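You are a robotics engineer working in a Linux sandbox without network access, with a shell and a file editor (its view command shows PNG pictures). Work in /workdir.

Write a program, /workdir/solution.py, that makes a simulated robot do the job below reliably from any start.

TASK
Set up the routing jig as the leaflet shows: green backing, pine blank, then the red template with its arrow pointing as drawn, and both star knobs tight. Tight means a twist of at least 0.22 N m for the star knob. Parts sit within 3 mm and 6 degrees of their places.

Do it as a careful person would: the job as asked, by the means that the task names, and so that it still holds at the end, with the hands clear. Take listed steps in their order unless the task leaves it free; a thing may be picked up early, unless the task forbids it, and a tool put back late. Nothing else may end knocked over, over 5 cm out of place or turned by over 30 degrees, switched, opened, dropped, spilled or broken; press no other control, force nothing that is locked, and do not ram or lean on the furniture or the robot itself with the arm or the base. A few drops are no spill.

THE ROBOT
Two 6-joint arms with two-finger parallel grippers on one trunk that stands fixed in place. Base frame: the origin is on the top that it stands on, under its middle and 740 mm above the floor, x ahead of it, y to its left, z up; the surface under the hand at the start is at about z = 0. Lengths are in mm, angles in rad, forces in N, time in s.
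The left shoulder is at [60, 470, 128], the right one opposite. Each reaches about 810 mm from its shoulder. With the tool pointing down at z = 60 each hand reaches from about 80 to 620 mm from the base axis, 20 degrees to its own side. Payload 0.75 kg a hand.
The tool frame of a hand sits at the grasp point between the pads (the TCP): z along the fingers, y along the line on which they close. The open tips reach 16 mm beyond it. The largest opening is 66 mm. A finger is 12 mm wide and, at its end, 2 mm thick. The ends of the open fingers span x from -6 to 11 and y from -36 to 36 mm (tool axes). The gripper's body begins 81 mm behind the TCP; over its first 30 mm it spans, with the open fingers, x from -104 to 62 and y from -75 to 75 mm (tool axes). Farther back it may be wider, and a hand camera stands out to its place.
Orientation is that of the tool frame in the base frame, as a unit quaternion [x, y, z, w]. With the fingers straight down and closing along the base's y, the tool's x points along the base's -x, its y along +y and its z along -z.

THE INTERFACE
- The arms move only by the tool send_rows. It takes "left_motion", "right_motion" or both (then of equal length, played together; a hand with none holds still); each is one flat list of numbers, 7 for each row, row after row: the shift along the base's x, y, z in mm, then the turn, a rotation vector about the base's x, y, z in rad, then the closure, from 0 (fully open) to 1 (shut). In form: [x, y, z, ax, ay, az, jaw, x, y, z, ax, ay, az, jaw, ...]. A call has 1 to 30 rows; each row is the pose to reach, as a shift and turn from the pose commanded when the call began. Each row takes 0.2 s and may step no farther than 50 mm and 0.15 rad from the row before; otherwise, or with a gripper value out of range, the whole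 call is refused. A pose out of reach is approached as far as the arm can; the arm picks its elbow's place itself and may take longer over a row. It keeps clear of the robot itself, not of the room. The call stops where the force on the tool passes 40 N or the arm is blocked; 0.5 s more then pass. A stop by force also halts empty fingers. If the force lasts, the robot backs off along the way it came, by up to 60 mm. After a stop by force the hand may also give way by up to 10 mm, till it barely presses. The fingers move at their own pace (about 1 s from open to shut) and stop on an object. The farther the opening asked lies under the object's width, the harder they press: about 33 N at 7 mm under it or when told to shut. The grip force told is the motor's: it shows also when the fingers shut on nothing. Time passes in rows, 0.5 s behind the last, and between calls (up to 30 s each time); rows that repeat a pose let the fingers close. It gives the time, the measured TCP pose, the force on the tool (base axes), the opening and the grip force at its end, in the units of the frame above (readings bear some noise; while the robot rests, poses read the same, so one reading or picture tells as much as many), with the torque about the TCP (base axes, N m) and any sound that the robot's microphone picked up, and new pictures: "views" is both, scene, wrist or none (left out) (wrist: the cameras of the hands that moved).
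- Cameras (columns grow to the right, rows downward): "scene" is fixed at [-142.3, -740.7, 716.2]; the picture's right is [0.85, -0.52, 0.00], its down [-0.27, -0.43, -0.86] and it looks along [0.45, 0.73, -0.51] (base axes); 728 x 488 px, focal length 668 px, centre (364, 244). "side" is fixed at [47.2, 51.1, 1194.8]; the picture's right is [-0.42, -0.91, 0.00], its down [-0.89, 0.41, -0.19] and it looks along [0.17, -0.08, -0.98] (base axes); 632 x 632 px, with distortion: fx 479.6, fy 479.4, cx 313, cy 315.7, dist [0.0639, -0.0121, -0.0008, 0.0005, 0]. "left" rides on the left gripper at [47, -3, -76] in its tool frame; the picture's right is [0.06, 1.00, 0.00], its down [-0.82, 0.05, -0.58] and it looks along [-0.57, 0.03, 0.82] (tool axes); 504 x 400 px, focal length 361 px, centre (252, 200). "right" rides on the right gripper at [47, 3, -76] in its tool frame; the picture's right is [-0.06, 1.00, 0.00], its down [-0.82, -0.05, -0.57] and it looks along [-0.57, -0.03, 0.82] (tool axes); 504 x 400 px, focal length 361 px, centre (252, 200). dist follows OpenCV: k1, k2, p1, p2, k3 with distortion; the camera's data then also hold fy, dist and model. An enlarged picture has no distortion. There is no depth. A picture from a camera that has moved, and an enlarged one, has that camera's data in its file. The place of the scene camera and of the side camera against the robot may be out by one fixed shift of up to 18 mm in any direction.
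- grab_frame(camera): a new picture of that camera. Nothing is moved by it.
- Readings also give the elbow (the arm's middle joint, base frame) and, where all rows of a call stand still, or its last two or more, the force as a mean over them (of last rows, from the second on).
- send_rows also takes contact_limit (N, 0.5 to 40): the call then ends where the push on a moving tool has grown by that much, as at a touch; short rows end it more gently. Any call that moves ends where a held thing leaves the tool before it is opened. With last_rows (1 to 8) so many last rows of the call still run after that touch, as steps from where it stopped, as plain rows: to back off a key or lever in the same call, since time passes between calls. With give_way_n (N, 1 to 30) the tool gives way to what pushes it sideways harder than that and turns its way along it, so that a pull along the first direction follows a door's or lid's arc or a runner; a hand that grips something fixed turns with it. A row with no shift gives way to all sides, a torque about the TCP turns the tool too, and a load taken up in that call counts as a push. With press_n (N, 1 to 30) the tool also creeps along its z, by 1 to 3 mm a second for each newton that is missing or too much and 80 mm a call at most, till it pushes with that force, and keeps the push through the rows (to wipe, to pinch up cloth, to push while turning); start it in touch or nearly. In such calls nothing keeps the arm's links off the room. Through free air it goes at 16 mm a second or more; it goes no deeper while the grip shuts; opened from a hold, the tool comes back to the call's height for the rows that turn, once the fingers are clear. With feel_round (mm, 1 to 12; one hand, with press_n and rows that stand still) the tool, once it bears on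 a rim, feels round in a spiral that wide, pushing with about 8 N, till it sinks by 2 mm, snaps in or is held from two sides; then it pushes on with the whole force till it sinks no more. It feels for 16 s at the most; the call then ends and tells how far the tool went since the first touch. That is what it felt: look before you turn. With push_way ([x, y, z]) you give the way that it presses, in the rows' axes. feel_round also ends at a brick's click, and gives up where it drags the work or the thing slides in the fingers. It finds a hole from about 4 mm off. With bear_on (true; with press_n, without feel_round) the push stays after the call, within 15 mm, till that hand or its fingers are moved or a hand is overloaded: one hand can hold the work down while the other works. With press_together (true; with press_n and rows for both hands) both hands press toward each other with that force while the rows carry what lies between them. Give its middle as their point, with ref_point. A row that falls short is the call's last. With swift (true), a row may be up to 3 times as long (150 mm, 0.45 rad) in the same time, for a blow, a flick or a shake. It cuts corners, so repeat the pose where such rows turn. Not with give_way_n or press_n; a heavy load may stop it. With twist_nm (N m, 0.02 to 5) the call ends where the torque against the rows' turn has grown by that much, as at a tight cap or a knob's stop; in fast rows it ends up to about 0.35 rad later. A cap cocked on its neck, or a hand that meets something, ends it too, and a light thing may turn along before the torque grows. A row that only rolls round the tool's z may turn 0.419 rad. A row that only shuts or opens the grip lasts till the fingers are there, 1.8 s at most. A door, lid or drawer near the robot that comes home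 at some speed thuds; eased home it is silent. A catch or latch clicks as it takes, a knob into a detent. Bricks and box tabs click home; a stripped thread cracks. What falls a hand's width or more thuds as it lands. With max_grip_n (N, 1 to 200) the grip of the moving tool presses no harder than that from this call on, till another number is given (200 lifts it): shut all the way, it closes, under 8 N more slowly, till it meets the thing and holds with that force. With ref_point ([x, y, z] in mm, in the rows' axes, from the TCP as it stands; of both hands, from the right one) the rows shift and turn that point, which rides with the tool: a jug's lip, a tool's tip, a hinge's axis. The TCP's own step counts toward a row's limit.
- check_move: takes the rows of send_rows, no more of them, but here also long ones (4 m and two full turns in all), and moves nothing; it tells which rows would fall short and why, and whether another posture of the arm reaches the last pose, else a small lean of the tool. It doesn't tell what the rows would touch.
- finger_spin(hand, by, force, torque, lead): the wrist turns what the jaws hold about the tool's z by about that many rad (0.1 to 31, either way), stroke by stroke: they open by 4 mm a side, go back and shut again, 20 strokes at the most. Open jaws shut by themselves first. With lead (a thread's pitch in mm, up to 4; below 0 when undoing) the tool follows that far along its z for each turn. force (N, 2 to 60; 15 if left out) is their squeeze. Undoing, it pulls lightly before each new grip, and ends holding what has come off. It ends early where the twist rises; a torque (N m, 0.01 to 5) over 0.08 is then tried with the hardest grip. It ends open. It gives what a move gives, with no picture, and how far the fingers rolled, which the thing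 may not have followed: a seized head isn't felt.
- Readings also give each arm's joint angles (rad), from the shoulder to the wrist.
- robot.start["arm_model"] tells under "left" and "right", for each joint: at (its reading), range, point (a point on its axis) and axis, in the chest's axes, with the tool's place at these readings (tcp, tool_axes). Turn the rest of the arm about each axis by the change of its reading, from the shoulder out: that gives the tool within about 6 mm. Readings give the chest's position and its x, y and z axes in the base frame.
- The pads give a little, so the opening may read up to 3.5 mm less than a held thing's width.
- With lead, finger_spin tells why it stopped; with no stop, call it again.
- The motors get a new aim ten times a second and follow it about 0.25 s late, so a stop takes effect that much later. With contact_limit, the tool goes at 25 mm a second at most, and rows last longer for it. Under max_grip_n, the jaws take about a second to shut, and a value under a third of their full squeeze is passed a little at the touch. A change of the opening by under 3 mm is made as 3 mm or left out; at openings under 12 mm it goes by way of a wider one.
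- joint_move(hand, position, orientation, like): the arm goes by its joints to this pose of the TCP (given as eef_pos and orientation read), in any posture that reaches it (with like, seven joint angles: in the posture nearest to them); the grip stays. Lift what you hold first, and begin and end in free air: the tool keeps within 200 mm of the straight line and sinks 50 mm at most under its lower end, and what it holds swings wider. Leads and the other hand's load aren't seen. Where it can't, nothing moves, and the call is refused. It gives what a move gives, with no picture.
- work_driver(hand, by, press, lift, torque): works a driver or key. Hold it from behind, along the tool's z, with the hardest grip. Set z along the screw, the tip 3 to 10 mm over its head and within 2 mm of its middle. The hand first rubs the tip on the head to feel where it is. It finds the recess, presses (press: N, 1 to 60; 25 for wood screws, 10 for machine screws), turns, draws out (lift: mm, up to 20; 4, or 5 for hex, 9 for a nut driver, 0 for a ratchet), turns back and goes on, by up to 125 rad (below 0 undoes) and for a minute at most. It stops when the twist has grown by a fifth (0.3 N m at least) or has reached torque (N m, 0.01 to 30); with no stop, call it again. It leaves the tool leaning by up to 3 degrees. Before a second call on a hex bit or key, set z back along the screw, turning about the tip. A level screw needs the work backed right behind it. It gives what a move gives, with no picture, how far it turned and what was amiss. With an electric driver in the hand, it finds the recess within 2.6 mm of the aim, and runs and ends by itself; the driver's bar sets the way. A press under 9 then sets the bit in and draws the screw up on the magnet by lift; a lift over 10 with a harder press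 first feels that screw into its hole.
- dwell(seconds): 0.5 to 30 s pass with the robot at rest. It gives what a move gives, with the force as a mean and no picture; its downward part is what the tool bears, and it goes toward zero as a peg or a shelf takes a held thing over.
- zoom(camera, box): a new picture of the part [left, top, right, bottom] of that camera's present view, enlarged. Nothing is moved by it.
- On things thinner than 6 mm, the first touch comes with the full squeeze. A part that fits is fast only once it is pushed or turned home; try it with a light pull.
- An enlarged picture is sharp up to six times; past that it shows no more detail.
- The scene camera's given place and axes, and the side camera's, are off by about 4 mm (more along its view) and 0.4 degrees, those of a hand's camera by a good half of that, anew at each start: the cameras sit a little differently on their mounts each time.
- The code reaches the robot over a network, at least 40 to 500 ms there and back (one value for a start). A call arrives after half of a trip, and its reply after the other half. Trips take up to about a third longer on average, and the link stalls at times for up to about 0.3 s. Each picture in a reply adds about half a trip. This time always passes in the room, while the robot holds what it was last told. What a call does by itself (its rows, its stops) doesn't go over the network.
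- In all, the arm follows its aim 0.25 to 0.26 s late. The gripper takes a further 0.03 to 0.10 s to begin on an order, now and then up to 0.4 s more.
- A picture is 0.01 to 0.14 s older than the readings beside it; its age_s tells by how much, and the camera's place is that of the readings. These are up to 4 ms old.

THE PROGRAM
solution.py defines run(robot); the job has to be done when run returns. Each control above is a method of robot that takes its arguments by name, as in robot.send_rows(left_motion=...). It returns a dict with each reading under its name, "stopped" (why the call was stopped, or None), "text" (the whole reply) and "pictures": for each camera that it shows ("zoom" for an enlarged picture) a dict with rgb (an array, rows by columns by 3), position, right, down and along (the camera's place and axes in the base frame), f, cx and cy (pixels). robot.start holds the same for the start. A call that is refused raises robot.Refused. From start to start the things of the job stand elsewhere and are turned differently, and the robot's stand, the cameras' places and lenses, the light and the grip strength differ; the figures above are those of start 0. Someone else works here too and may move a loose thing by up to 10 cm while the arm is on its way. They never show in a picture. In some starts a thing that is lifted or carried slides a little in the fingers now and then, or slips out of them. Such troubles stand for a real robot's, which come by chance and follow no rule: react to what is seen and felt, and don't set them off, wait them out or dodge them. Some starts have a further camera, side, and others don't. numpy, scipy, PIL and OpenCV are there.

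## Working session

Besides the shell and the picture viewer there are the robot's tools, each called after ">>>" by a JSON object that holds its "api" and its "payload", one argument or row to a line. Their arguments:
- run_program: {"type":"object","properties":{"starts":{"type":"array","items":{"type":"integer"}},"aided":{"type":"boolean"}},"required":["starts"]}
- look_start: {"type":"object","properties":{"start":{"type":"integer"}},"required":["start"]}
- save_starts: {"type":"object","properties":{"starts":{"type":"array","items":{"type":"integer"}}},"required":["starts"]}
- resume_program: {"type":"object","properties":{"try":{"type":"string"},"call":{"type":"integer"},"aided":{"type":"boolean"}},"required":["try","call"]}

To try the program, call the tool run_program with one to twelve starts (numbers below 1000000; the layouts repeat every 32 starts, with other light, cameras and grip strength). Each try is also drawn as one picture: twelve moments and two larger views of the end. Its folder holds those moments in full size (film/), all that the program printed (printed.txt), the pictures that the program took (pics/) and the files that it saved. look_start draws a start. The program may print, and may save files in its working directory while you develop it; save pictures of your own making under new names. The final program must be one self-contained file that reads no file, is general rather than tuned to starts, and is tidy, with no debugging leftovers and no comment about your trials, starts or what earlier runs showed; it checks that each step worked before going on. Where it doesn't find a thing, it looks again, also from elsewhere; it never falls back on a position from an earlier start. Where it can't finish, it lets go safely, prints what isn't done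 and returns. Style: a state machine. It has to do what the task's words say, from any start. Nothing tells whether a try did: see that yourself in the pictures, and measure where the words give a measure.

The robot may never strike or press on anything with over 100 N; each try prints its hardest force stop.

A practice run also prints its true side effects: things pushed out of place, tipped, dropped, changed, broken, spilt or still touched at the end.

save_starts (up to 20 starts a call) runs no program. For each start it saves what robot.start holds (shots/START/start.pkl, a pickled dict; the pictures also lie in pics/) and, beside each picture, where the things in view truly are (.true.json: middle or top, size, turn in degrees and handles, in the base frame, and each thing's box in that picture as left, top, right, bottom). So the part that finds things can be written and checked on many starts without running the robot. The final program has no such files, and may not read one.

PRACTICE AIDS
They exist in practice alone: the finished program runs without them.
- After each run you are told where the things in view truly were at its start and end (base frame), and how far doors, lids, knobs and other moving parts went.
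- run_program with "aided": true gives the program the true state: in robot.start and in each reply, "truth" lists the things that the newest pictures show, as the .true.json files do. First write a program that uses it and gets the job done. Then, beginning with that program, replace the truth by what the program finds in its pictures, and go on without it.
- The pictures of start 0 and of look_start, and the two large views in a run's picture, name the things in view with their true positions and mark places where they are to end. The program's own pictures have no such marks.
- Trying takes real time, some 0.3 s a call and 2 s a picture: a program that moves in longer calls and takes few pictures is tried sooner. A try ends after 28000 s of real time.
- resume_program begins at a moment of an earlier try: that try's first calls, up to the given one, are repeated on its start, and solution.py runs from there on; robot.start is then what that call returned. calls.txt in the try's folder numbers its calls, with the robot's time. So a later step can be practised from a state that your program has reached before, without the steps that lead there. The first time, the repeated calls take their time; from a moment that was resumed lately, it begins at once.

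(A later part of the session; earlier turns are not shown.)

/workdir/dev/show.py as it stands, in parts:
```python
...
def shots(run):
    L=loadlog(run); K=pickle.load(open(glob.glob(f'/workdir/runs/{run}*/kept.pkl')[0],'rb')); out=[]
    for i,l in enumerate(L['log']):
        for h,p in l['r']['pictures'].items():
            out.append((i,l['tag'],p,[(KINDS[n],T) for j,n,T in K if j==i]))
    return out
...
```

```bash
cd /workdir; sed -n '/^calib/,$p' runs/016_start0/out.txt | grep -v "^route\|^STATE [CG]" | cut -c1-160
```

```text
calib [387.5 245.6] 13 [0.   0.01 0.01 0.   0.   0.01] [0.   0.01 0.01 0.   0.   0.  ]
plan left 0.16 True [165.  99.  35.] [ 3.3  0.  -2. ] [426. 246.  42.]
STATE APPROACH fence t 60.7 77.9
near [-0.06  0.3  -0.03  0.    0.02 -0.22] s0.26 n0.63
STATE SEARCH fence t 97.7 93.5
stock fence [array([145.7,   2.2,  20.9])]
plan left 2.36 True [146.   2.  38.] [-17.7   0.   -0.7] [426. 246.  42.]
STATE APPROACH fence t 99.8 93.5
near [ 1.21 -1.14 -0.03 -0.01 -0.07 -0.05] s0.93 n0.58
at grasp [-0.59  0.43  1.55 -0.11 -0.16  0.03] [ 0. -0.  0.]
shut 19.4 [-0.78  0.74  1.59 -0.22 -0.21  0.07]
held * [ 0.08  0.02  0.11  0.11 -0.25  0.27] s0.85 n0.47 m5.0 w 19.4
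held   [-0.22  0.03  0.61  0.43 -0.35  0.19] s0.84 n0.48 m5.6 w 19.4
STATE INSERT fence t 117.6 93.5
held * [-0.06  0.13 -0.03  0.07  0.13 -0.05] s1.00 n0.47 m19.8 w 19.4
held   [ 0.22  0.02  1.    0.33 -0.51 -0.26] s1.00 n0.48 m20.8 w 19.4
align [-0.3   0.14  0.  ] [-1.89 -0.67 -0.35] 2.15 [-0.  1. -1.]
align [-0.23  0.41 -0.04] [-2.32 -0.54 -1.03] 2.68 [-2.  2. -4.]
align [-0.18 -0.12  0.04] [ 2.25 -1.37  0.46] 2.8 [-0.  1. -2.]
align [ 0.21 -0.17  0.24] [ 2.57 -0.07  0.08] 3.0 [-1.  0. -1.]
align [0.41 0.31 0.24] [-0.27  1.14 -2.51] 1.52 [ 0. -0. -2.]
align [ 0.18  0.11 -0.03] [-0.06  0.44 -1.42] 0.57 [ 2. -0. -3.]
feel stopped in row 1 (left hand): it sank and bears again, or is held from two sides; the commanded pose is now the measured one
felt [ 0.6  -0.12  0.76] [0. 0. 5.]
held * [-0.04  0.05  0.04  0.04  0.21 -0.03] s1.00 n0.47 m19.3 w 19.4
held   [-1.69  0.04  0.59  0.21  0.57 -0.11] s1.00 n0.50 m20.0 w 19.4
reached [ 0.16  0.57  0.77 -0.02 -0.15 -0.25]
placed [ 0.53  0.15 -0.13 -0.38 -0.43 -0.1 ] s1.00 n0.57
plan left 0.21 True [472. 271.  40.] [ 3.3  0.  -1. ] [352. 291.  46.]
STATE APPROACH left peg t 136.1 93.5
near [ 0.69 -0.1  -0.02  0.05  0.07  0.08] s0.73 n1.00
at grasp [-1.13  0.68  1.04 -0.08 -0.15 -0.06] [-2.  1. -0.]
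shut 10.4 [-1.46  0.84  1.04 -0.13 -0.25 -0.07]
held * [-0.47 -0.17 -0.01  0.1   0.03 -0.01] s0.64 n0.47 m6.3 w 10.4
held   [-1.56  0.05  1.9   0.45  0.68 -0.02] s0.74 n0.46 m7.2 w 10.4
STATE INSERT left peg t 153.6 93.5
held * [-0.03 -0.01 -0.01  0.08  0.21  0.01] s0.90 n0.47 m10.0 w 10.4
held   [-0.44  0.22  0.57  0.47  0.75  0.03] s0.89 n0.46 m10.2 w 10.4
align [0.14 0.16 0.14] [-1.43 -1.14  0.13] 1.86 [-2.  1. -0.]
align [-0.06 -0.12  0.23] [ 0.1  -0.42 -0.17] 0.51 [-2. -0. -1.]
align [-0.24 -0.43 -0.28] [ 2.58 -0.36  0.89] 2.91 [ 0.  1. -0.]
align [-0.01 -0.03  0.06] [0.63 0.72 0.14] 0.97 [-0.  1. -1.]
align [ 0.13  0.16 -0.04] [-0.23  0.71 -0.01] 0.87 [-2.  1.  0.]
align [-0.09 -0.14 -0.18] [ 0.06 -1.15 -0.02] 1.2 [ 0. -0. -1.]
align [-0.07 -0.13  0.03] [ 0.66  0.08 -0.04] 0.75 [-1.  0. -0.]
feel stopped in row 1 (left hand): it sank and bears again, or is held from two sides; the commanded pose is now the measured one
felt [ 0.34 -0.52 -2.97] [0. 0. 3.]
held   [-0.38  0.09 -0.19  0.03  0.04  0.  ] s0.41 n0.45 m-0.3 w 10.4
held * [-1.56  0.16  1.51 -0.82 -4.23  0.01] s0.74 n0.37 m4.8 w 10.4
reached [ 1.62 -0.45 -4.84  0.01 -5.14  0.  ]
placed [ 0.73 -0.53 -2.7   0.42 -2.64  0.01] s0.92 n1.00
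plan left 0.2 True [488. 193.  40.] [ 3.3  0.  -1. ] [352. 201.  46.]
STATE APPROACH right peg t 175.9 93.5
near [ 0.33  0.78 -0.3   0.22 -0.09 -0.01] s0.57 n1.00
at grasp [-0.47 -0.18  2.33  0.31 -0.19 -0.28] [-1.  0. -1.]
shut 10.4 [-0.23  0.25  2.21  0.17 -0.12 -0.28]
held * [-0.5   0.1  -0.03  0.1   0.25 -0.  ] s0.66 n0.42 m4.7 w 10.4
held   [-0.94  0.18  0.8   0.23  0.36 -0.01] s0.63 n0.42 m4.9 w 10.4
STATE INSERT right peg t 199.7 93.5
held * [-0.07  0.09  0.02  0.16  0.13 -0.  ] s1.00 n0.42 m10.1 w 10.4
held   [-0.76  0.13  1.34  0.21  0.44 -0.02] s1.00 n0.42 m10.6 w 10.4
align [0.32 0.38 0.15] [-2.4 -0.9 -0.3] 2.75 [-2.  3. -1.]
align [-0.14 -0.27 -0.19] [ 0.99 -1.24 -0.21] 1.76 [-0. -0. -0.]
align [0.08 0.12 0.23] [ 0.81  0.8  -0.41] 1.11 [-1.  0. -1.]
align [-0.07 -0.15 -0.07] [ 1.58  0.19 -0.59] 1.68 [-0.  1. -0.]
align [ 0.02 -0.07 -0.15] [ 0.59  0.43 -1.21] 0.78 [ 0.  1. -0.]
align [0.11 0.28 0.41] [-1.19 -0.16 -1.01] 1.39 [ 0. -0. -1.]
align [-0.09  0.12 -0.08] [ 0.01 -0.52 -0.32] 0.58 [ 2. -0. -0.]
feel stopped in row 1 (left hand): it sank and bears again, or is held from two sides; the commanded pose is now the measured one
felt [ 0.13 -0.33 -1.96] [0. 1. 4.]
held   [-0.19  0.02 -0.07 -0.05  0.05  0.  ] s0.53 n0.41 m1.9 w 10.4
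held * [-1.81  0.03  2.26 -0.51 -3.9   0.01] s0.86 n0.35 m6.2 w 10.4
reached [ 1.91 -0.14 -4.46  0.73 -5.6   0.25]
placed [ 0.8  -0.02 -1.14 -0.61 -3.44 -0.04] s0.88 n1.00
plan left 0.83 True [540. 513.  12.] [3.3 0.  8.2] [387. 246.  30.]
STATE APPROACH backing t 222.1 93.5
near [ 1.2  -0.57 -0.26  0.1   0.09 -0.12] s0.95 n0.62
at grasp [-0.45  0.26  2.37 -0.05 -0.03  0.14] [0. 0. 0.]
shut 55.1 [-0.55  0.09  2.36 -0.04 -0.04  0.15]
held * [-0.4  -0.07 -0.04 -0.   -0.1  -0.19] s0.98 n0.58 m18.1 w 55.1
held   [-0.94 -0.06  0.45 -0.01 -0.04 -0.2 ] s1.00 n0.59 m19.3 w 55.1
STATE INSERT backing t 241.3 93.5
held * [-0.06  0.1  -0.    0.12  0.06  0.05] s0.92 n0.58 m18.6 w 55.1
held   [-0.47  0.14  0.28  0.28  0.15  0.04] s0.92 n0.59 m19.0 w 55.1
align [-0.    0.08 -0.3 ] [ 0.12 -1.89  0.52] 1.94 [-1. -0. -0.]
align [ 0.03  0.09 -0.17] [ 0.19 -0.63 -1.06] 0.72 [-1.  1.  0.]
align [-0.04 -0.   -0.05] [ 1.84 -0.78 -1.15] 2.06 [ 0. -0. -1.]
align [ 0.24  0.44 -0.1 ] [-1.83  1.1  -5.02] 2.37 [ 1. -1. -1.]
align [0.3  0.46 0.13] [-2.26  1.   -2.9 ] 2.77 [ 1. -1. -2.]
align [0.05 0.01 0.13] [-0.09 -0.02  0.31] 0.24 [ 1. -0. -1.]
down 21.5 [-0.25 -0.11  2.03] [-0. -0. -1.]
down 21.5 [-0.53  0.23  2.08] [-0.  0. -1.]
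held * [-0.02 -0.    0.03  0.    0.08  0.01] s0.93 n0.58 m19.1 w 55.1
held   [-0.42 -0.    0.3  -0.01  0.17 -0.  ] s0.95 n0.59 m19.7 w 55.1
reached [-0.22 -0.54 23.55  0.    0.13  0.11]
placed [ 0.29 -0.24 -1.09 -0.02 -0.2  -0.42] s0.94 n0.62
plan left 2.05 True [306. -65.  19.] [21.3  0.   6.5] [387. 246.  49.]
STATE APPROACH blank t 256.8 93.5
near [ 1.06  0.57  0.65  0.16 -0.19 -0.02] s1.00 n0.54
at grasp [-0.96 -2.49  6.29  0.7  -0.36  0.02] [-1.  3.  0.]
shut 55.1 [-0.72 -2.26  6.3   0.65 -0.22  0.04]
held * [-0.43  0.05 -0.81 -0.34  0.47  0.27] s1.00 n0.48 m15.6 w 55.1
held   [-0.08 -0.02 -1.51 -0.63  0.58  0.28] s1.00 n0.48 m16.9 w 55.1
STATE INSERT blank t 276.6 93.5
held * [ 0.05 -0.14 -0.09 -0.18 -0.03  0.14] s0.94 n0.48 m12.6 w 55.1
held   [ 0.82 -0.19 -1.04 -0.34 -0.07  0.14] s0.96 n0.46 m13.3 w 55.1
align [-0.03 -0.02  0.27] [ 0.77 -0.98 -0.6 ] 1.38 [ 1.  0. -1.]
align [ 0.25  0.37 -0.12] [-0.64  0.92 -1.83] 1.3 [-1.  2. -2.]
align [ 0.1   0.13 -0.08] [ 0.17  0.11 -1.35] 0.28 [-2. -0. -1.]
align [-0.06 -0.26 -0.11] [0.19 0.04 1.14] 0.43 [ 1.  0. -1.]
down 8 [-1.64 -0.09 -0.43] [-1.  0. -2.]
down 4 [-1.02 -0.41  3.53] [-4.  2.  4.]
held * [-0.02 -0.02 -0.11 -0.05  0.04 -0.08] s0.96 n0.48 m13.2 w 55.1
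held   [ 0.43 -0.04 -0.86 -0.05  0.12 -0.08] s0.98 n0.47 m13.6 w 55.1
reached [ 0.42 -1.07  7.58  0.04 -0.17  0.06]
placed [ 0.02 -0.71 -0.76  0.3   0.08 -0.22] s0.91 n0.53
plan left 1.07 True [374. 424.  19.] [3.3 0.  8.8] [387. 246.  57.]
STATE APPROACH template t 290.2 93.5
near [ 0.43 -0.58 -0.49 -0.01  0.22 -0.  ] s1.00 n0.64
at grasp [-1.6   0.31 -0.66 -0.07 -0.15  0.33] [ 1.  0. -0.]
shut 53.3 [-1.99  0.34 -0.53 -0.06 -0.32  0.31]
held * [-0.02 -0.09 -0.9  -0.04  0.27 -0.25] s0.91 n0.63 m45.1 w 53.3
held   [ 0.39 -0.13 -1.43 -0.09  0.31 -0.25] s0.91 n0.63 m45.7 w 53.3
STATE INSERT template t 307.9 93.5
held * [ 0.17  0.04 -0.07 -0.05 -0.18  0.01] s0.93 n0.63 m46.7 w 53.3
held   [ 0.33  0.04 -0.27 -0.05 -0.16  0.01] s0.91 n0.63 m46.7 w 53.3
align [-0.04 -0.    0.34] [ 0.71 -0.3  -0.88] 1.18 [ 0. -0. -2.]
align [-0.13  0.16  0.15] [-0.22 -0.52 -2.26] 0.74 [ 0. -0. -1.]
align [0.04 0.2  0.04] [-0.2   0.21 -1.96] 0.38 [-1. -0. -1.]
feel stopped in row 1 (left hand): it sank and bears again, or is held from two sides; the commanded pose is now the measured one
felt [ 0.6  -0.22  0.6 ] [-1.  1.  2.]
held * [ 0.07  0.01 -0.06  0.03 -0.14  0.02] s0.90 n0.63 m46.3 w 53.3
held   [ 0.26  0.03 -0.28  0.1  -0.16  0.02] s0.91 n0.63 m46.5 w 53.3
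reached [ 0.17  0.6   0.65 -0.06 -0.15 -0.03]
placed [-0.49  0.38  1.54  0.08 -0.06 -0.07] s0.90 n0.63
plan left 0.99 True [278. 146.  10.] [3.3 0.  8.8] [387. 326.  67.]
STATE APPROACH left collar t 320.7 93.5
near [ 0.32  0.09  0.55 -0.11 -0.42  0.1 ] s0.80 n1.00
at grasp [-0.15 -0.38  1.37  0.13  0.01 -0.12] [-1. -2.  0.]
shut 19.4 [ 0.46 -0.4   1.34  0.14  0.21 -0.13]
held * [-0.52  0.04 -0.86  0.01 -0.41 -0.  ] s0.72 n0.64 m8.4 w 19.4
held   [-0.3   0.05 -1.28  0.11 -0.64 -0.  ] s0.72 n0.64 m9.6 w 19.4
STATE INSERT left collar t 337.8 93.5
held * [ 0.03 -0.01 -0.02  0.01  0.02  0.  ] s0.33 n0.64 m-0.1 w 19.4
held   [ 0.19 -0.01 -0.46  0.08  0.33  0.  ] s0.37 n0.64 m0.4 w 19.4
align [-0.02 -0.17  0.03] [ 1.75  0.78 -0.53] 1.96 [1. 0. 1.]
align [ 0.1   0.24 -0.11] [-1.74  0.1  -2.61] 1.81 [-0.  0. -0.]
align [0.09 0.18 0.04] [-0.63  0.01 -0.91] 0.68 [ 1. -1. -0.]
align [-0.03 -0.18 -0.18] [ 1.22 -0.51  0.23] 1.38 [ 0.  1. -0.]
align [-0.07  0.08 -0.02] [ 0.24 -0.76  0.3 ] 0.81 [ 0. -0. -0.]
align [ 0.07  0.11 -0.05] [-0.83  0.24 -1.15] 0.9 [ 1. -1. -0.]
align [-0.07  0.34  0.11] [-1.4  0.1 -0.5] 1.5 [ 0. -1. -1.]
align [-0.    0.21  0.06] [-0.84  0.39 -0.46] 0.98 [-0.  0. -1.]
feel stopped in row 1 (left hand): it sank and bears again, or is held from two sides; the commanded pose is now the measured one
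felt [-0.03 -0.73 -0.52] [-1.  0.  6.]
held * [-0.04  0.03 -0.05  0.03  0.04 -0.  ] s0.06 n0.64 m-4.6 w 19.4
held   [ 0.29  0.07 -1.01  0.3   0.88  0.  ] s0.06 n0.64 m-4.2 w 19.4
reached [ 0.5  -0.66 -0.57 -0.07 -1.38  0.11]
placed [-0.3  -0.91  1.34 -0.43  0.12  0.01] s0.74 n1.00
plan left 0.98 True [411. 497.  10.] [3.3 0.  8.8] [388. 166.  67.]
STATE APPROACH right collar t 358.8 93.5
near [ 0.38 -0.36  0.11 -0.06 -0.13  0.04] s0.90 n1.00
at grasp [-0.34  0.31  1.14 -0.06  0.31  0.04] [-0.  1. -0.]
shut 20.9 [-0.27  0.09  1.16  0.02  0.32 -0.03]
held * [-0.12  0.02 -0.13 -0.   -0.02  0.  ] s0.54 n0.69 m4.9 w 20.9
held   [-0.05  0.01 -0.28 -0.03  0.01  0.  ] s0.54 n0.69 m4.9 w 20.9
STATE INSERT right collar t 375.5 93.5
held * [ 0.02 -0.01  0.01 -0.01 -0.03 -0.  ] s0.80 n0.69 m8.2 w 20.9
held   [-0.01 -0.02  0.13 -0.05 -0.21  0.  ] s0.81 n0.69 m8.3 w 20.9
align [-0.01  0.19  0.17] [-2.44 -0.02 -1.99] 2.51 [-1.  0. -0.]
align [ 0.25  0.3  -0.31] [-2.07  1.66 -1.89] 2.77 [-1.  1.  0.]
align [ 0.05  0.24 -0.28] [-0.81 -0.01 -1.13] 0.87 [-2. -0. -0.]
align [-0.1  -0.23  0.12] [ 1.92  0.2  -0.31] 1.99 [ 1. -0.  0.]
align [0.1  0.27 0.2 ] [ 0.2   1.15 -1.1 ] 1.18 [-2.  1. -1.]
align [-0.03 -0.17 -0.02] [ 0.83 -0.18 -0.91] 0.91 [ 1. -2. -0.]
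align [-0.23 -0.35 -0.05] [ 1.11 -0.98 -0.47] 1.61 [ 2. -2. -0.]
align [0.03 0.2  0.03] [-0.75  0.21 -0.12] 0.84 [ 2. -3.  0.]
felt [-0.5   0.37  0.97] [ 2. -0.  7.]
held * [-0.03  0.02  0.05  0.    0.12 -0.  ] s0.36 n0.69 m-0.8 w 20.9
held   [-0.2   0.05 -0.04  0.1   1.39 -0.  ] s0.36 n0.69 m-0.3 w 20.9
reached [-0.39 -0.08  0.87  0.31 -1.73  0.56]
placed [-0.47  0.52  1.88 -0.05 -0.04  0.07] s0.74 n1.00
plan left 0.02 True [230. 448.  24.] [0. 0. 2.] [387. 326.  91.]
STATE APPROACH left knob t 409.0 93.5
near [ 0.15 -0.3  -1.06  0.16  0.1   1.37] s0.61 n1.00
at grasp [-1.42  0.74 -0.11  0.15 -0.37 -0.2 ] [-1.  0.  0.]
shut 31.0 [-1.15  0.85  0.17  0.07 -0.29 -0.26]
held   [ 0.25  0.    0.54 -0.01  0.02  0.52] s0.45 n0.75 m0.9 w 31.0
held * [-3.78  0.08  6.51 -0.21  1.74  0.02] s0.71 n0.86 m9.4 w 31.0
STATE INSERT left knob t 426.4 93.5
held * [-0.01 -0.02  0.05 -0.03 -0.06 -0.2 ] s0.71 n0.86 m13.6 w 31.0
held   [-0.43 -0.02  1.59 -0.12 -2.43 -0.16] s0.76 n0.87 m14.5 w 31.0
align [-0.   -0.08  0.16] [-1.12 -0.53  0.17] 1.19 [-1.  0.  0.]
align [0.1  0.16 0.12] [-0.37  0.23 -1.36] 0.54 [-2. -0. -0.]
align [-0.05 -0.39 -0.12] [ 1.73 -0.7   0.  ] 2.08 [ 2. -0.  1.]
align [-0.19  0.47  0.23] [-1.27 -0.33 -1.1 ] 1.59 [ 0. -1.  0.]
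align [-0.02  0.16  0.11] [-0.34  0.26 -0.48] 0.5 [-0.  0. -2.]
felt [ 1.57 -1.41  1.16] [6. 1. 9.]
held   [ 0.02  0.03 -0.11  0.01 -0.19  0.08] s0.63 n0.86 m10.8 w 31.0
held * [ 0.03  0.01  1.66 -0.21 -5.51  0.24] s0.73 n0.88 m13.7 w 31.0
reached [ 3.11 -0.36 -0.1   0.58 -6.97 -0.23]
STATE TIGHTEN left knob t 450.7 93.5
spin time: 516.8
left_eef_pos: [390.9, 325.1, 89.6]
left_orientation: [0.997, 0.072, 0.0, 0.009]
left_force: [-1.0, -0.6, -1.3]
left_mean force: [-0.78, 0.18, -0.72]
left_wrist_torque: [-0.03, 0.01, 0.1]
left_grip_width: 48.2
left_grip_force: 0.1
left_joint angles: [0.405, 0.101, 0.0, 1.92, 0.016, 1.11, -2.599]
left_elbow: [143.1, 435.0, 420.1]
right_eef_pos: [293.6, -375.2, 308.8]
right_orientation: [0.011, 1.0, -0.022, 0.003]
right_force: [-0.3, -0.3, 0.1]
right_mean force: [-0.15, 0.0, 0.13]
right_wrist_torque: [-0.01, 0.01, 0.0]
right_grip_width: 65.9
right_grip_force: 0.0
right_joint angles: [0.419, -0.312, 0.0, 1.625, -0.044, 1.841, 0.428]
right_elbow: [26.9, -484.9, 432.0]
chest position: [0.1, 0.1, 127.9]
chest axes: [[1.0, 0.0, 0.0], [0.0, 1.0, 0.0], [0.0, 0.0, 1.0]]
fingers rolled: 18.326
strokes: 7 [ 2.71  0.17 -1.98]
spin time: 580.0
left_eef_pos: [389.2, 327.4, 74.3]
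left_orientation: [0.994, 0.107, -0.007, 0.005]
left_force: [-1.6, 1.7, -0.2]
left_mean force: [-1.06, 0.49, -2.04]
left_wrist_torque: [0.02, -0.03, 0.02]
left_grip_width: 48.2
left_grip_force: 0.0
left_joint angles: [0.401, 0.127, 0.0, 1.944, 0.017, 1.077, -2.536]
left_elbow: [149.0, 432.2, 417.9]
right_eef_pos: [293.6, -375.2, 308.8]
right_orientation: [0.011, 1.0, -0.022, 0.003]
right_force: [0.4, -0.7, 0.9]
right_mean force: [0.04, 0.04, -0.1]
right_wrist_torque: [0.0, 0.02, -0.02]
right_grip_width: 65.9
right_grip_force: 0.0
right_joint angles: [0.419, -0.312, 0.0, 1.625, -0.044, 1.841, 0.428]
right_elbow: [26.9, -484.9, 432.0]
chest position: [0.1, 0.1, 127.9]
chest axes: [[1.0, 0.0, 0.0], [0.0, 1.0, 0.0], [0.0, 0.0, 1.0]]
fingers rolled: 15.708
strokes: 6 [  0.96   2.48 -17.28]
spin time: 661.1
left_eef_pos: [385.1, 323.2, 73.7]
left_orientation: [0.464, 0.886, -0.012, -0.015]
left_force: [-0.4, 0.0, 1.4]
left_mean force: [-1.72, -0.51, 2.09]
left_wrist_torque: [-0.01, 0.02, -0.01]
left_grip_width: 65.9
left_grip_force: 0.1
left_joint angles: [0.412, 0.138, 0.0, 1.932, 0.024, 1.105, -0.565]
left_elbow: [152.0, 429.9, 417.0]
right_eef_pos: [293.6, -375.2, 308.8]
right_orientation: [0.011, 1.0, -0.022, 0.003]
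right_force: [0.5, -0.5, -1.1]
right_mean force: [0.0, -0.07, -0.04]
right_wrist_torque: [0.01, 0.03, 0.0]
right_grip_width: 65.9
right_grip_force: 0.0
right_joint angles: [0.419, -0.312, 0.0, 1.625, -0.044, 1.841, 0.428]
right_elbow: [26.9, -484.9, 432.0]
chest position: [0.1, 0.1, 127.9]
chest axes: [[1.0, 0.0, 0.0], [0.0, 1.0, 0.0], [0.0, 0.0, 1.0]]
fingers rolled: 6.912
strokes: 5
stopped: it turns too hard, or the strokes slip, at about 0.33 N m [ -3.08  -1.68 -17.91]
spin time: 721.2
left_eef_pos: [392.9, 323.4, 77.8]
left_orientation: [0.047, 0.999, -0.008, -0.011]
left_force: [-0.5, 1.0, 0.0]
left_mean force: [-1.42, 0.64, -0.05]
left_wrist_torque: [-0.03, -0.05, -0.09]
left_grip_width: 65.9
left_grip_force: 0.1
left_joint angles: [0.401, 0.14, 0.0, 1.913, 0.026, 1.105, 0.295]
left_elbow: [153.0, 431.1, 417.1]
right_eef_pos: [293.6, -375.2, 308.8]
right_orientation: [0.011, 1.0, -0.022, 0.003]
right_force: [-0.8, 0.0, -0.6]
right_mean force: [-0.05, 0.0, -0.18]
right_wrist_torque: [0.03, 0.01, 0.0]
right_grip_width: 65.9
right_grip_force: 0.0
right_joint angles: [0.419, -0.312, 0.0, 1.625, -0.044, 1.841, 0.428]
right_elbow: [26.9, -484.9, 432.0]
chest position: [0.1, 0.1, 127.9]
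chest axes: [[1.0, 0.0, 0.0], [0.0, 1.0, 0.0], [0.0, 0.0, 1.0]]
fingers rolled: 2.112
strokes: 5
stopped: the twist at the wrist rose to the torque asked for [  4.61  -1.38 -13.7 ]
placed [ 2.83  1.03 -6.7  -0.34  2.7  29.98] s0.77 n1.00
plan left 0.03 True [258. 322.  24.] [0. 0. 2.] [388. 166.  91.]
STATE APPROACH right knob t 726.3 93.5
near [ 0.66 -0.35 -1.73  0.08  0.47  0.14] s0.75 n1.00
at grasp [-0.84  0.41  0.48 -0.03 -0.22  0.22] [ 0.  1. -0.]
shut 31.0 [0.03 0.37 0.47 0.03 0.07 0.23]
held   [-0.04  0.08  0.5   0.02 -0.09 -0.16] s0.51 n0.75 m3.3 w 31.0
held * [-3.58  0.13  5.44  0.13  1.07 -0.39] s0.70 n0.88 m11.4 w 31.0
STATE INSERT right knob t 742.5 93.5
held * [ 0.02 -0.02  0.05 -0.02 -0.04 -0.14] s0.74 n0.88 m15.5 w 31.0
held   [-0.55  0.    1.92 -0.09 -2.91 -0.05] s0.79 n0.89 m15.8 w 31.0
align [0.09 0.05 0.1 ] [-0.92  1.05 -0.58] 1.45 [-0.  1. -0.]
align [ 0.34  0.3  -0.08] [-1.01  1.12 -2.25] 1.75 [-0.  0. -0.]
align [0.06 0.11 0.2 ] [-0.07 -0.29 -0.54] 0.27 [-0.  0. -0.]
felt [ 2.8  -1.82  0.78] [ 1. -2.  8.]
held * [-0.53  0.05 -0.22 -0.06  0.01  0.05] s0.75 n0.88 m13.9 w 31.0
held   [-1.13  0.02  1.36 -0.45 -1.98 -0.27] s0.73 n0.89 m15.1 w 31.0
reached [ 3.8   0.79  1.02  0.04 -0.07  1.08]
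STATE TIGHTEN right knob t 764.6 93.5
spin time: 841.2
left_eef_pos: [387.0, 162.9, 77.1]
left_orientation: [0.943, -0.333, 0.002, -0.01]
left_force: [0.3, -0.9, 1.7]
left_mean force: [0.77, -0.77, 1.24]
left_wrist_torque: [-0.01, 0.0, 0.06]
left_grip_width: 65.5
left_grip_force: 0.1
left_joint angles: [0.763, 0.389, 0.0, 1.545, -0.021, 1.213, -3.051]
left_elbow: [181.8, 353.1, 382.9]
right_eef_pos: [293.6, -375.2, 308.8]
right_orientation: [0.011, 1.0, -0.022, 0.003]
right_force: [0.0, 0.6, 0.6]
right_mean force: [0.03, 0.01, -0.01]
right_wrist_torque: [-0.02, 0.04, 0.0]
right_grip_width: 65.9
right_grip_force: 0.1
right_joint angles: [0.419, -0.312, 0.0, 1.625, -0.044, 1.841, 0.428]
right_elbow: [26.9, -484.9, 432.0]
chest position: [0.1, 0.1, 127.9]
chest axes: [[1.0, 0.0, 0.0], [0.0, 1.0, 0.0], [0.0, 0.0, 1.0]]
fingers rolled: 12.06
strokes: 6 [ -0.89  -1.96 -13.99]
spin time: 907.6
left_eef_pos: [389.2, 169.9, 74.9]
left_orientation: [0.988, -0.156, -0.005, -0.016]
left_force: [-1.9, 2.5, -0.6]
left_mean force: [-1.64, 1.78, -0.66]
left_wrist_torque: [0.02, -0.07, -0.04]
left_grip_width: 65.9
left_grip_force: 0.1
left_joint angles: [0.749, 0.396, 0.0, 1.541, -0.021, 1.23, -2.7]
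left_elbow: [185.0, 354.1, 381.9]
right_eef_pos: [293.6, -375.2, 308.8]
right_orientation: [0.011, 1.0, -0.022, 0.003]
right_force: [-0.3, 0.2, 0.7]
right_mean force: [-0.04, 0.14, -0.02]
right_wrist_torque: [0.01, 0.01, 0.01]
right_grip_width: 65.9
right_grip_force: 0.1
right_joint angles: [0.419, -0.312, 0.0, 1.625, -0.044, 1.841, 0.428]
right_elbow: [26.9, -484.9, 432.0]
chest position: [0.1, 0.1, 127.9]
chest axes: [[1.0, 0.0, 0.0], [0.0, 1.0, 0.0], [0.0, 0.0, 1.0]]
fingers rolled: 11.537
strokes: 6 [  1.37   4.92 -16.23]
spin time: 983.2
left_eef_pos: [387.5, 164.0, 78.9]
left_orientation: [0.989, -0.145, -0.004, -0.018]
left_force: [-2.2, 2.2, 0.2]
left_mean force: [-1.47, 1.8, -0.32]
left_wrist_torque: [-0.04, 0.0, 0.03]
left_grip_width: 65.9
left_grip_force: 0.0
left_joint angles: [0.763, 0.401, 0.0, 1.518, -0.026, 1.25, -2.662]
left_elbow: [183.9, 351.0, 381.0]
right_eef_pos: [293.6, -375.2, 308.8]
right_orientation: [0.011, 1.0, -0.022, 0.003]
right_force: [-0.1, 0.5, 0.4]
right_mean force: [-0.2, 0.26, 0.11]
right_wrist_torque: [-0.01, 0.02, 0.02]
right_grip_width: 65.9
right_grip_force: 0.2
right_joint angles: [0.419, -0.312, 0.0, 1.625, -0.044, 1.841, 0.428]
right_elbow: [26.9, -484.9, 432.0]
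chest position: [0.1, 0.1, 127.9]
chest axes: [[1.0, 0.0, 0.0], [0.0, 1.0, 0.0], [0.0, 0.0, 1.0]]
fingers rolled: 9.425
strokes: 5 [ -0.3   -0.98 -12.2 ]
spin time: 1048.4
left_eef_pos: [394.0, 160.5, 74.1]
left_orientation: [0.369, 0.929, -0.001, -0.007]
left_force: [-0.2, 0.0, -0.7]
left_mean force: [0.9, 0.53, 0.75]
left_wrist_torque: [0.06, 0.0, -0.04]
left_grip_width: 65.9
left_grip_force: 0.1
left_joint angles: [0.745, 0.421, 0.0, 1.504, 0.007, 1.23, -0.012]
left_elbow: [190.0, 350.1, 377.9]
right_eef_pos: [293.6, -375.2, 308.8]
right_orientation: [0.011, 1.0, -0.022, 0.003]
right_force: [-0.1, 0.8, -0.5]
right_mean force: [0.09, -0.17, -0.08]
right_wrist_torque: [-0.02, 0.03, 0.0]
right_grip_width: 65.9
right_grip_force: 0.0
right_joint angles: [0.419, -0.312, 0.0, 1.625, -0.044, 1.841, 0.428]
right_elbow: [26.9, -484.9, 432.0]
chest position: [0.1, 0.1, 127.9]
chest axes: [[1.0, 0.0, 0.0], [0.0, 1.0, 0.0], [0.0, 0.0, 1.0]]
fingers rolled: 3.159
strokes: 4
stopped: the twist at the wrist rose to the torque asked for [  6.26  -4.52 -16.99]
placed [ 2.53  0.5  -5.27  0.44  2.01  3.85] s0.82 n1.00
STATE INSPECT None t 1053.4 93.5
STATE FINISH None t 1055.8 93.5
```

```bash
cd /workdir/dev; python3 show.py 016 | tr -d "'" | cut -c1-2600; python3 - <<'EOF'
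from show import *
S=[s for s in shots('016') if s[1]=='zoom']
print([(s[0],s[2]['rgb'].shape,s[2]['f']) for s in S])
ims=[cv2.resize(s[2]['rgb'][...,::-1],(400,318),interpolation=cv2.INTER_AREA) for s in S]
while len(ims)%4: ims.append(ims[0]*0)
cv2.imwrite('/workdir/tmp/a.png',np.vstack([np.hstack(ims[i:i+4]) for i in range(0,len(ims),4)]))
EOF
```

```text
[(25, low, []), (27, low, []), (29, low, []), (31, low, []), (46, near, [fence]), (47, zoom, []), (49, at, []), (53, near, [fence]), (54, zoom, []), (61, lifted, [fence]), (63, hover, [fence]), (71, down, [fence]), (75, placed, [fence]), (77, near, [peg]), (78, zoom, []), (86, lifted, [peg]), (88, hover, [peg]), (97, down, [peg]), (101, placed, [peg]), (104, near, [peg]), (105, zoom, []), (113, lifted, [peg]), (116, hover, [peg]), (125, down, [peg]), (129, placed, [peg]), (131, near, [backing]), (132, zoom, []), (139, lifted, [backing]), (142, hover, [backing]), (151, down, [backing]), (155, placed, [backing]), (157, near, [blank]), (158, zoom, []), (166, lifted, [blank]), (169, hover, [blank]), (176, down, [blank]), (180, placed, [blank]), (182, near, [template]), (183, zoom, []), (190, lifted, [template]), (192, hover, [template]), (197, down, [template]), (201, placed, [template]), (203, near, [collar]), (204, zoom, []), (212, lifted, [collar]), (214, hover, [collar]), (224, down, [collar]), (228, placed, [collar]), (230, near, [collar]), (231, zoom, []), (239, lifted, [collar]), (241, hover, [collar]), (251, down, [collar]), (255, placed, [collar]), (259, near, [knob]), (260, zoom, []), (268, lifted, [knob]), (270, hover, [knob]), (277, down, [knob]), (279, spun, []), (281, spun, []), (283, spun, []), (285, spun, []), (289, placed, [knob]), (292, near, [knob]), (293, zoom, []), (300, lifted, [knob]), (302, hover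, [knob]), (307, down, [knob]), (309, spun, []), (311, spun, []), (313, spun, []), (315, spun, []), (319, placed, [knob]), (321, at, [])]
[(47, (400, 504, 3), 1717.5), (54, (400, 504, 3), 1717.5), (78, (400, 504, 3), 1202.2), (105, (400, 504, 3), 1202.2), (132, (400, 504, 3), 1717.5), (158, (400, 504, 3), 1717.5), (183, (400, 504, 3), 1717.5), (204, (400, 504, 3), 1202.2), (231, (400, 504, 3), 1202.2), (260, (400, 504, 3), 1202.2), (293, (400, 504, 3), 1202.2)]
```

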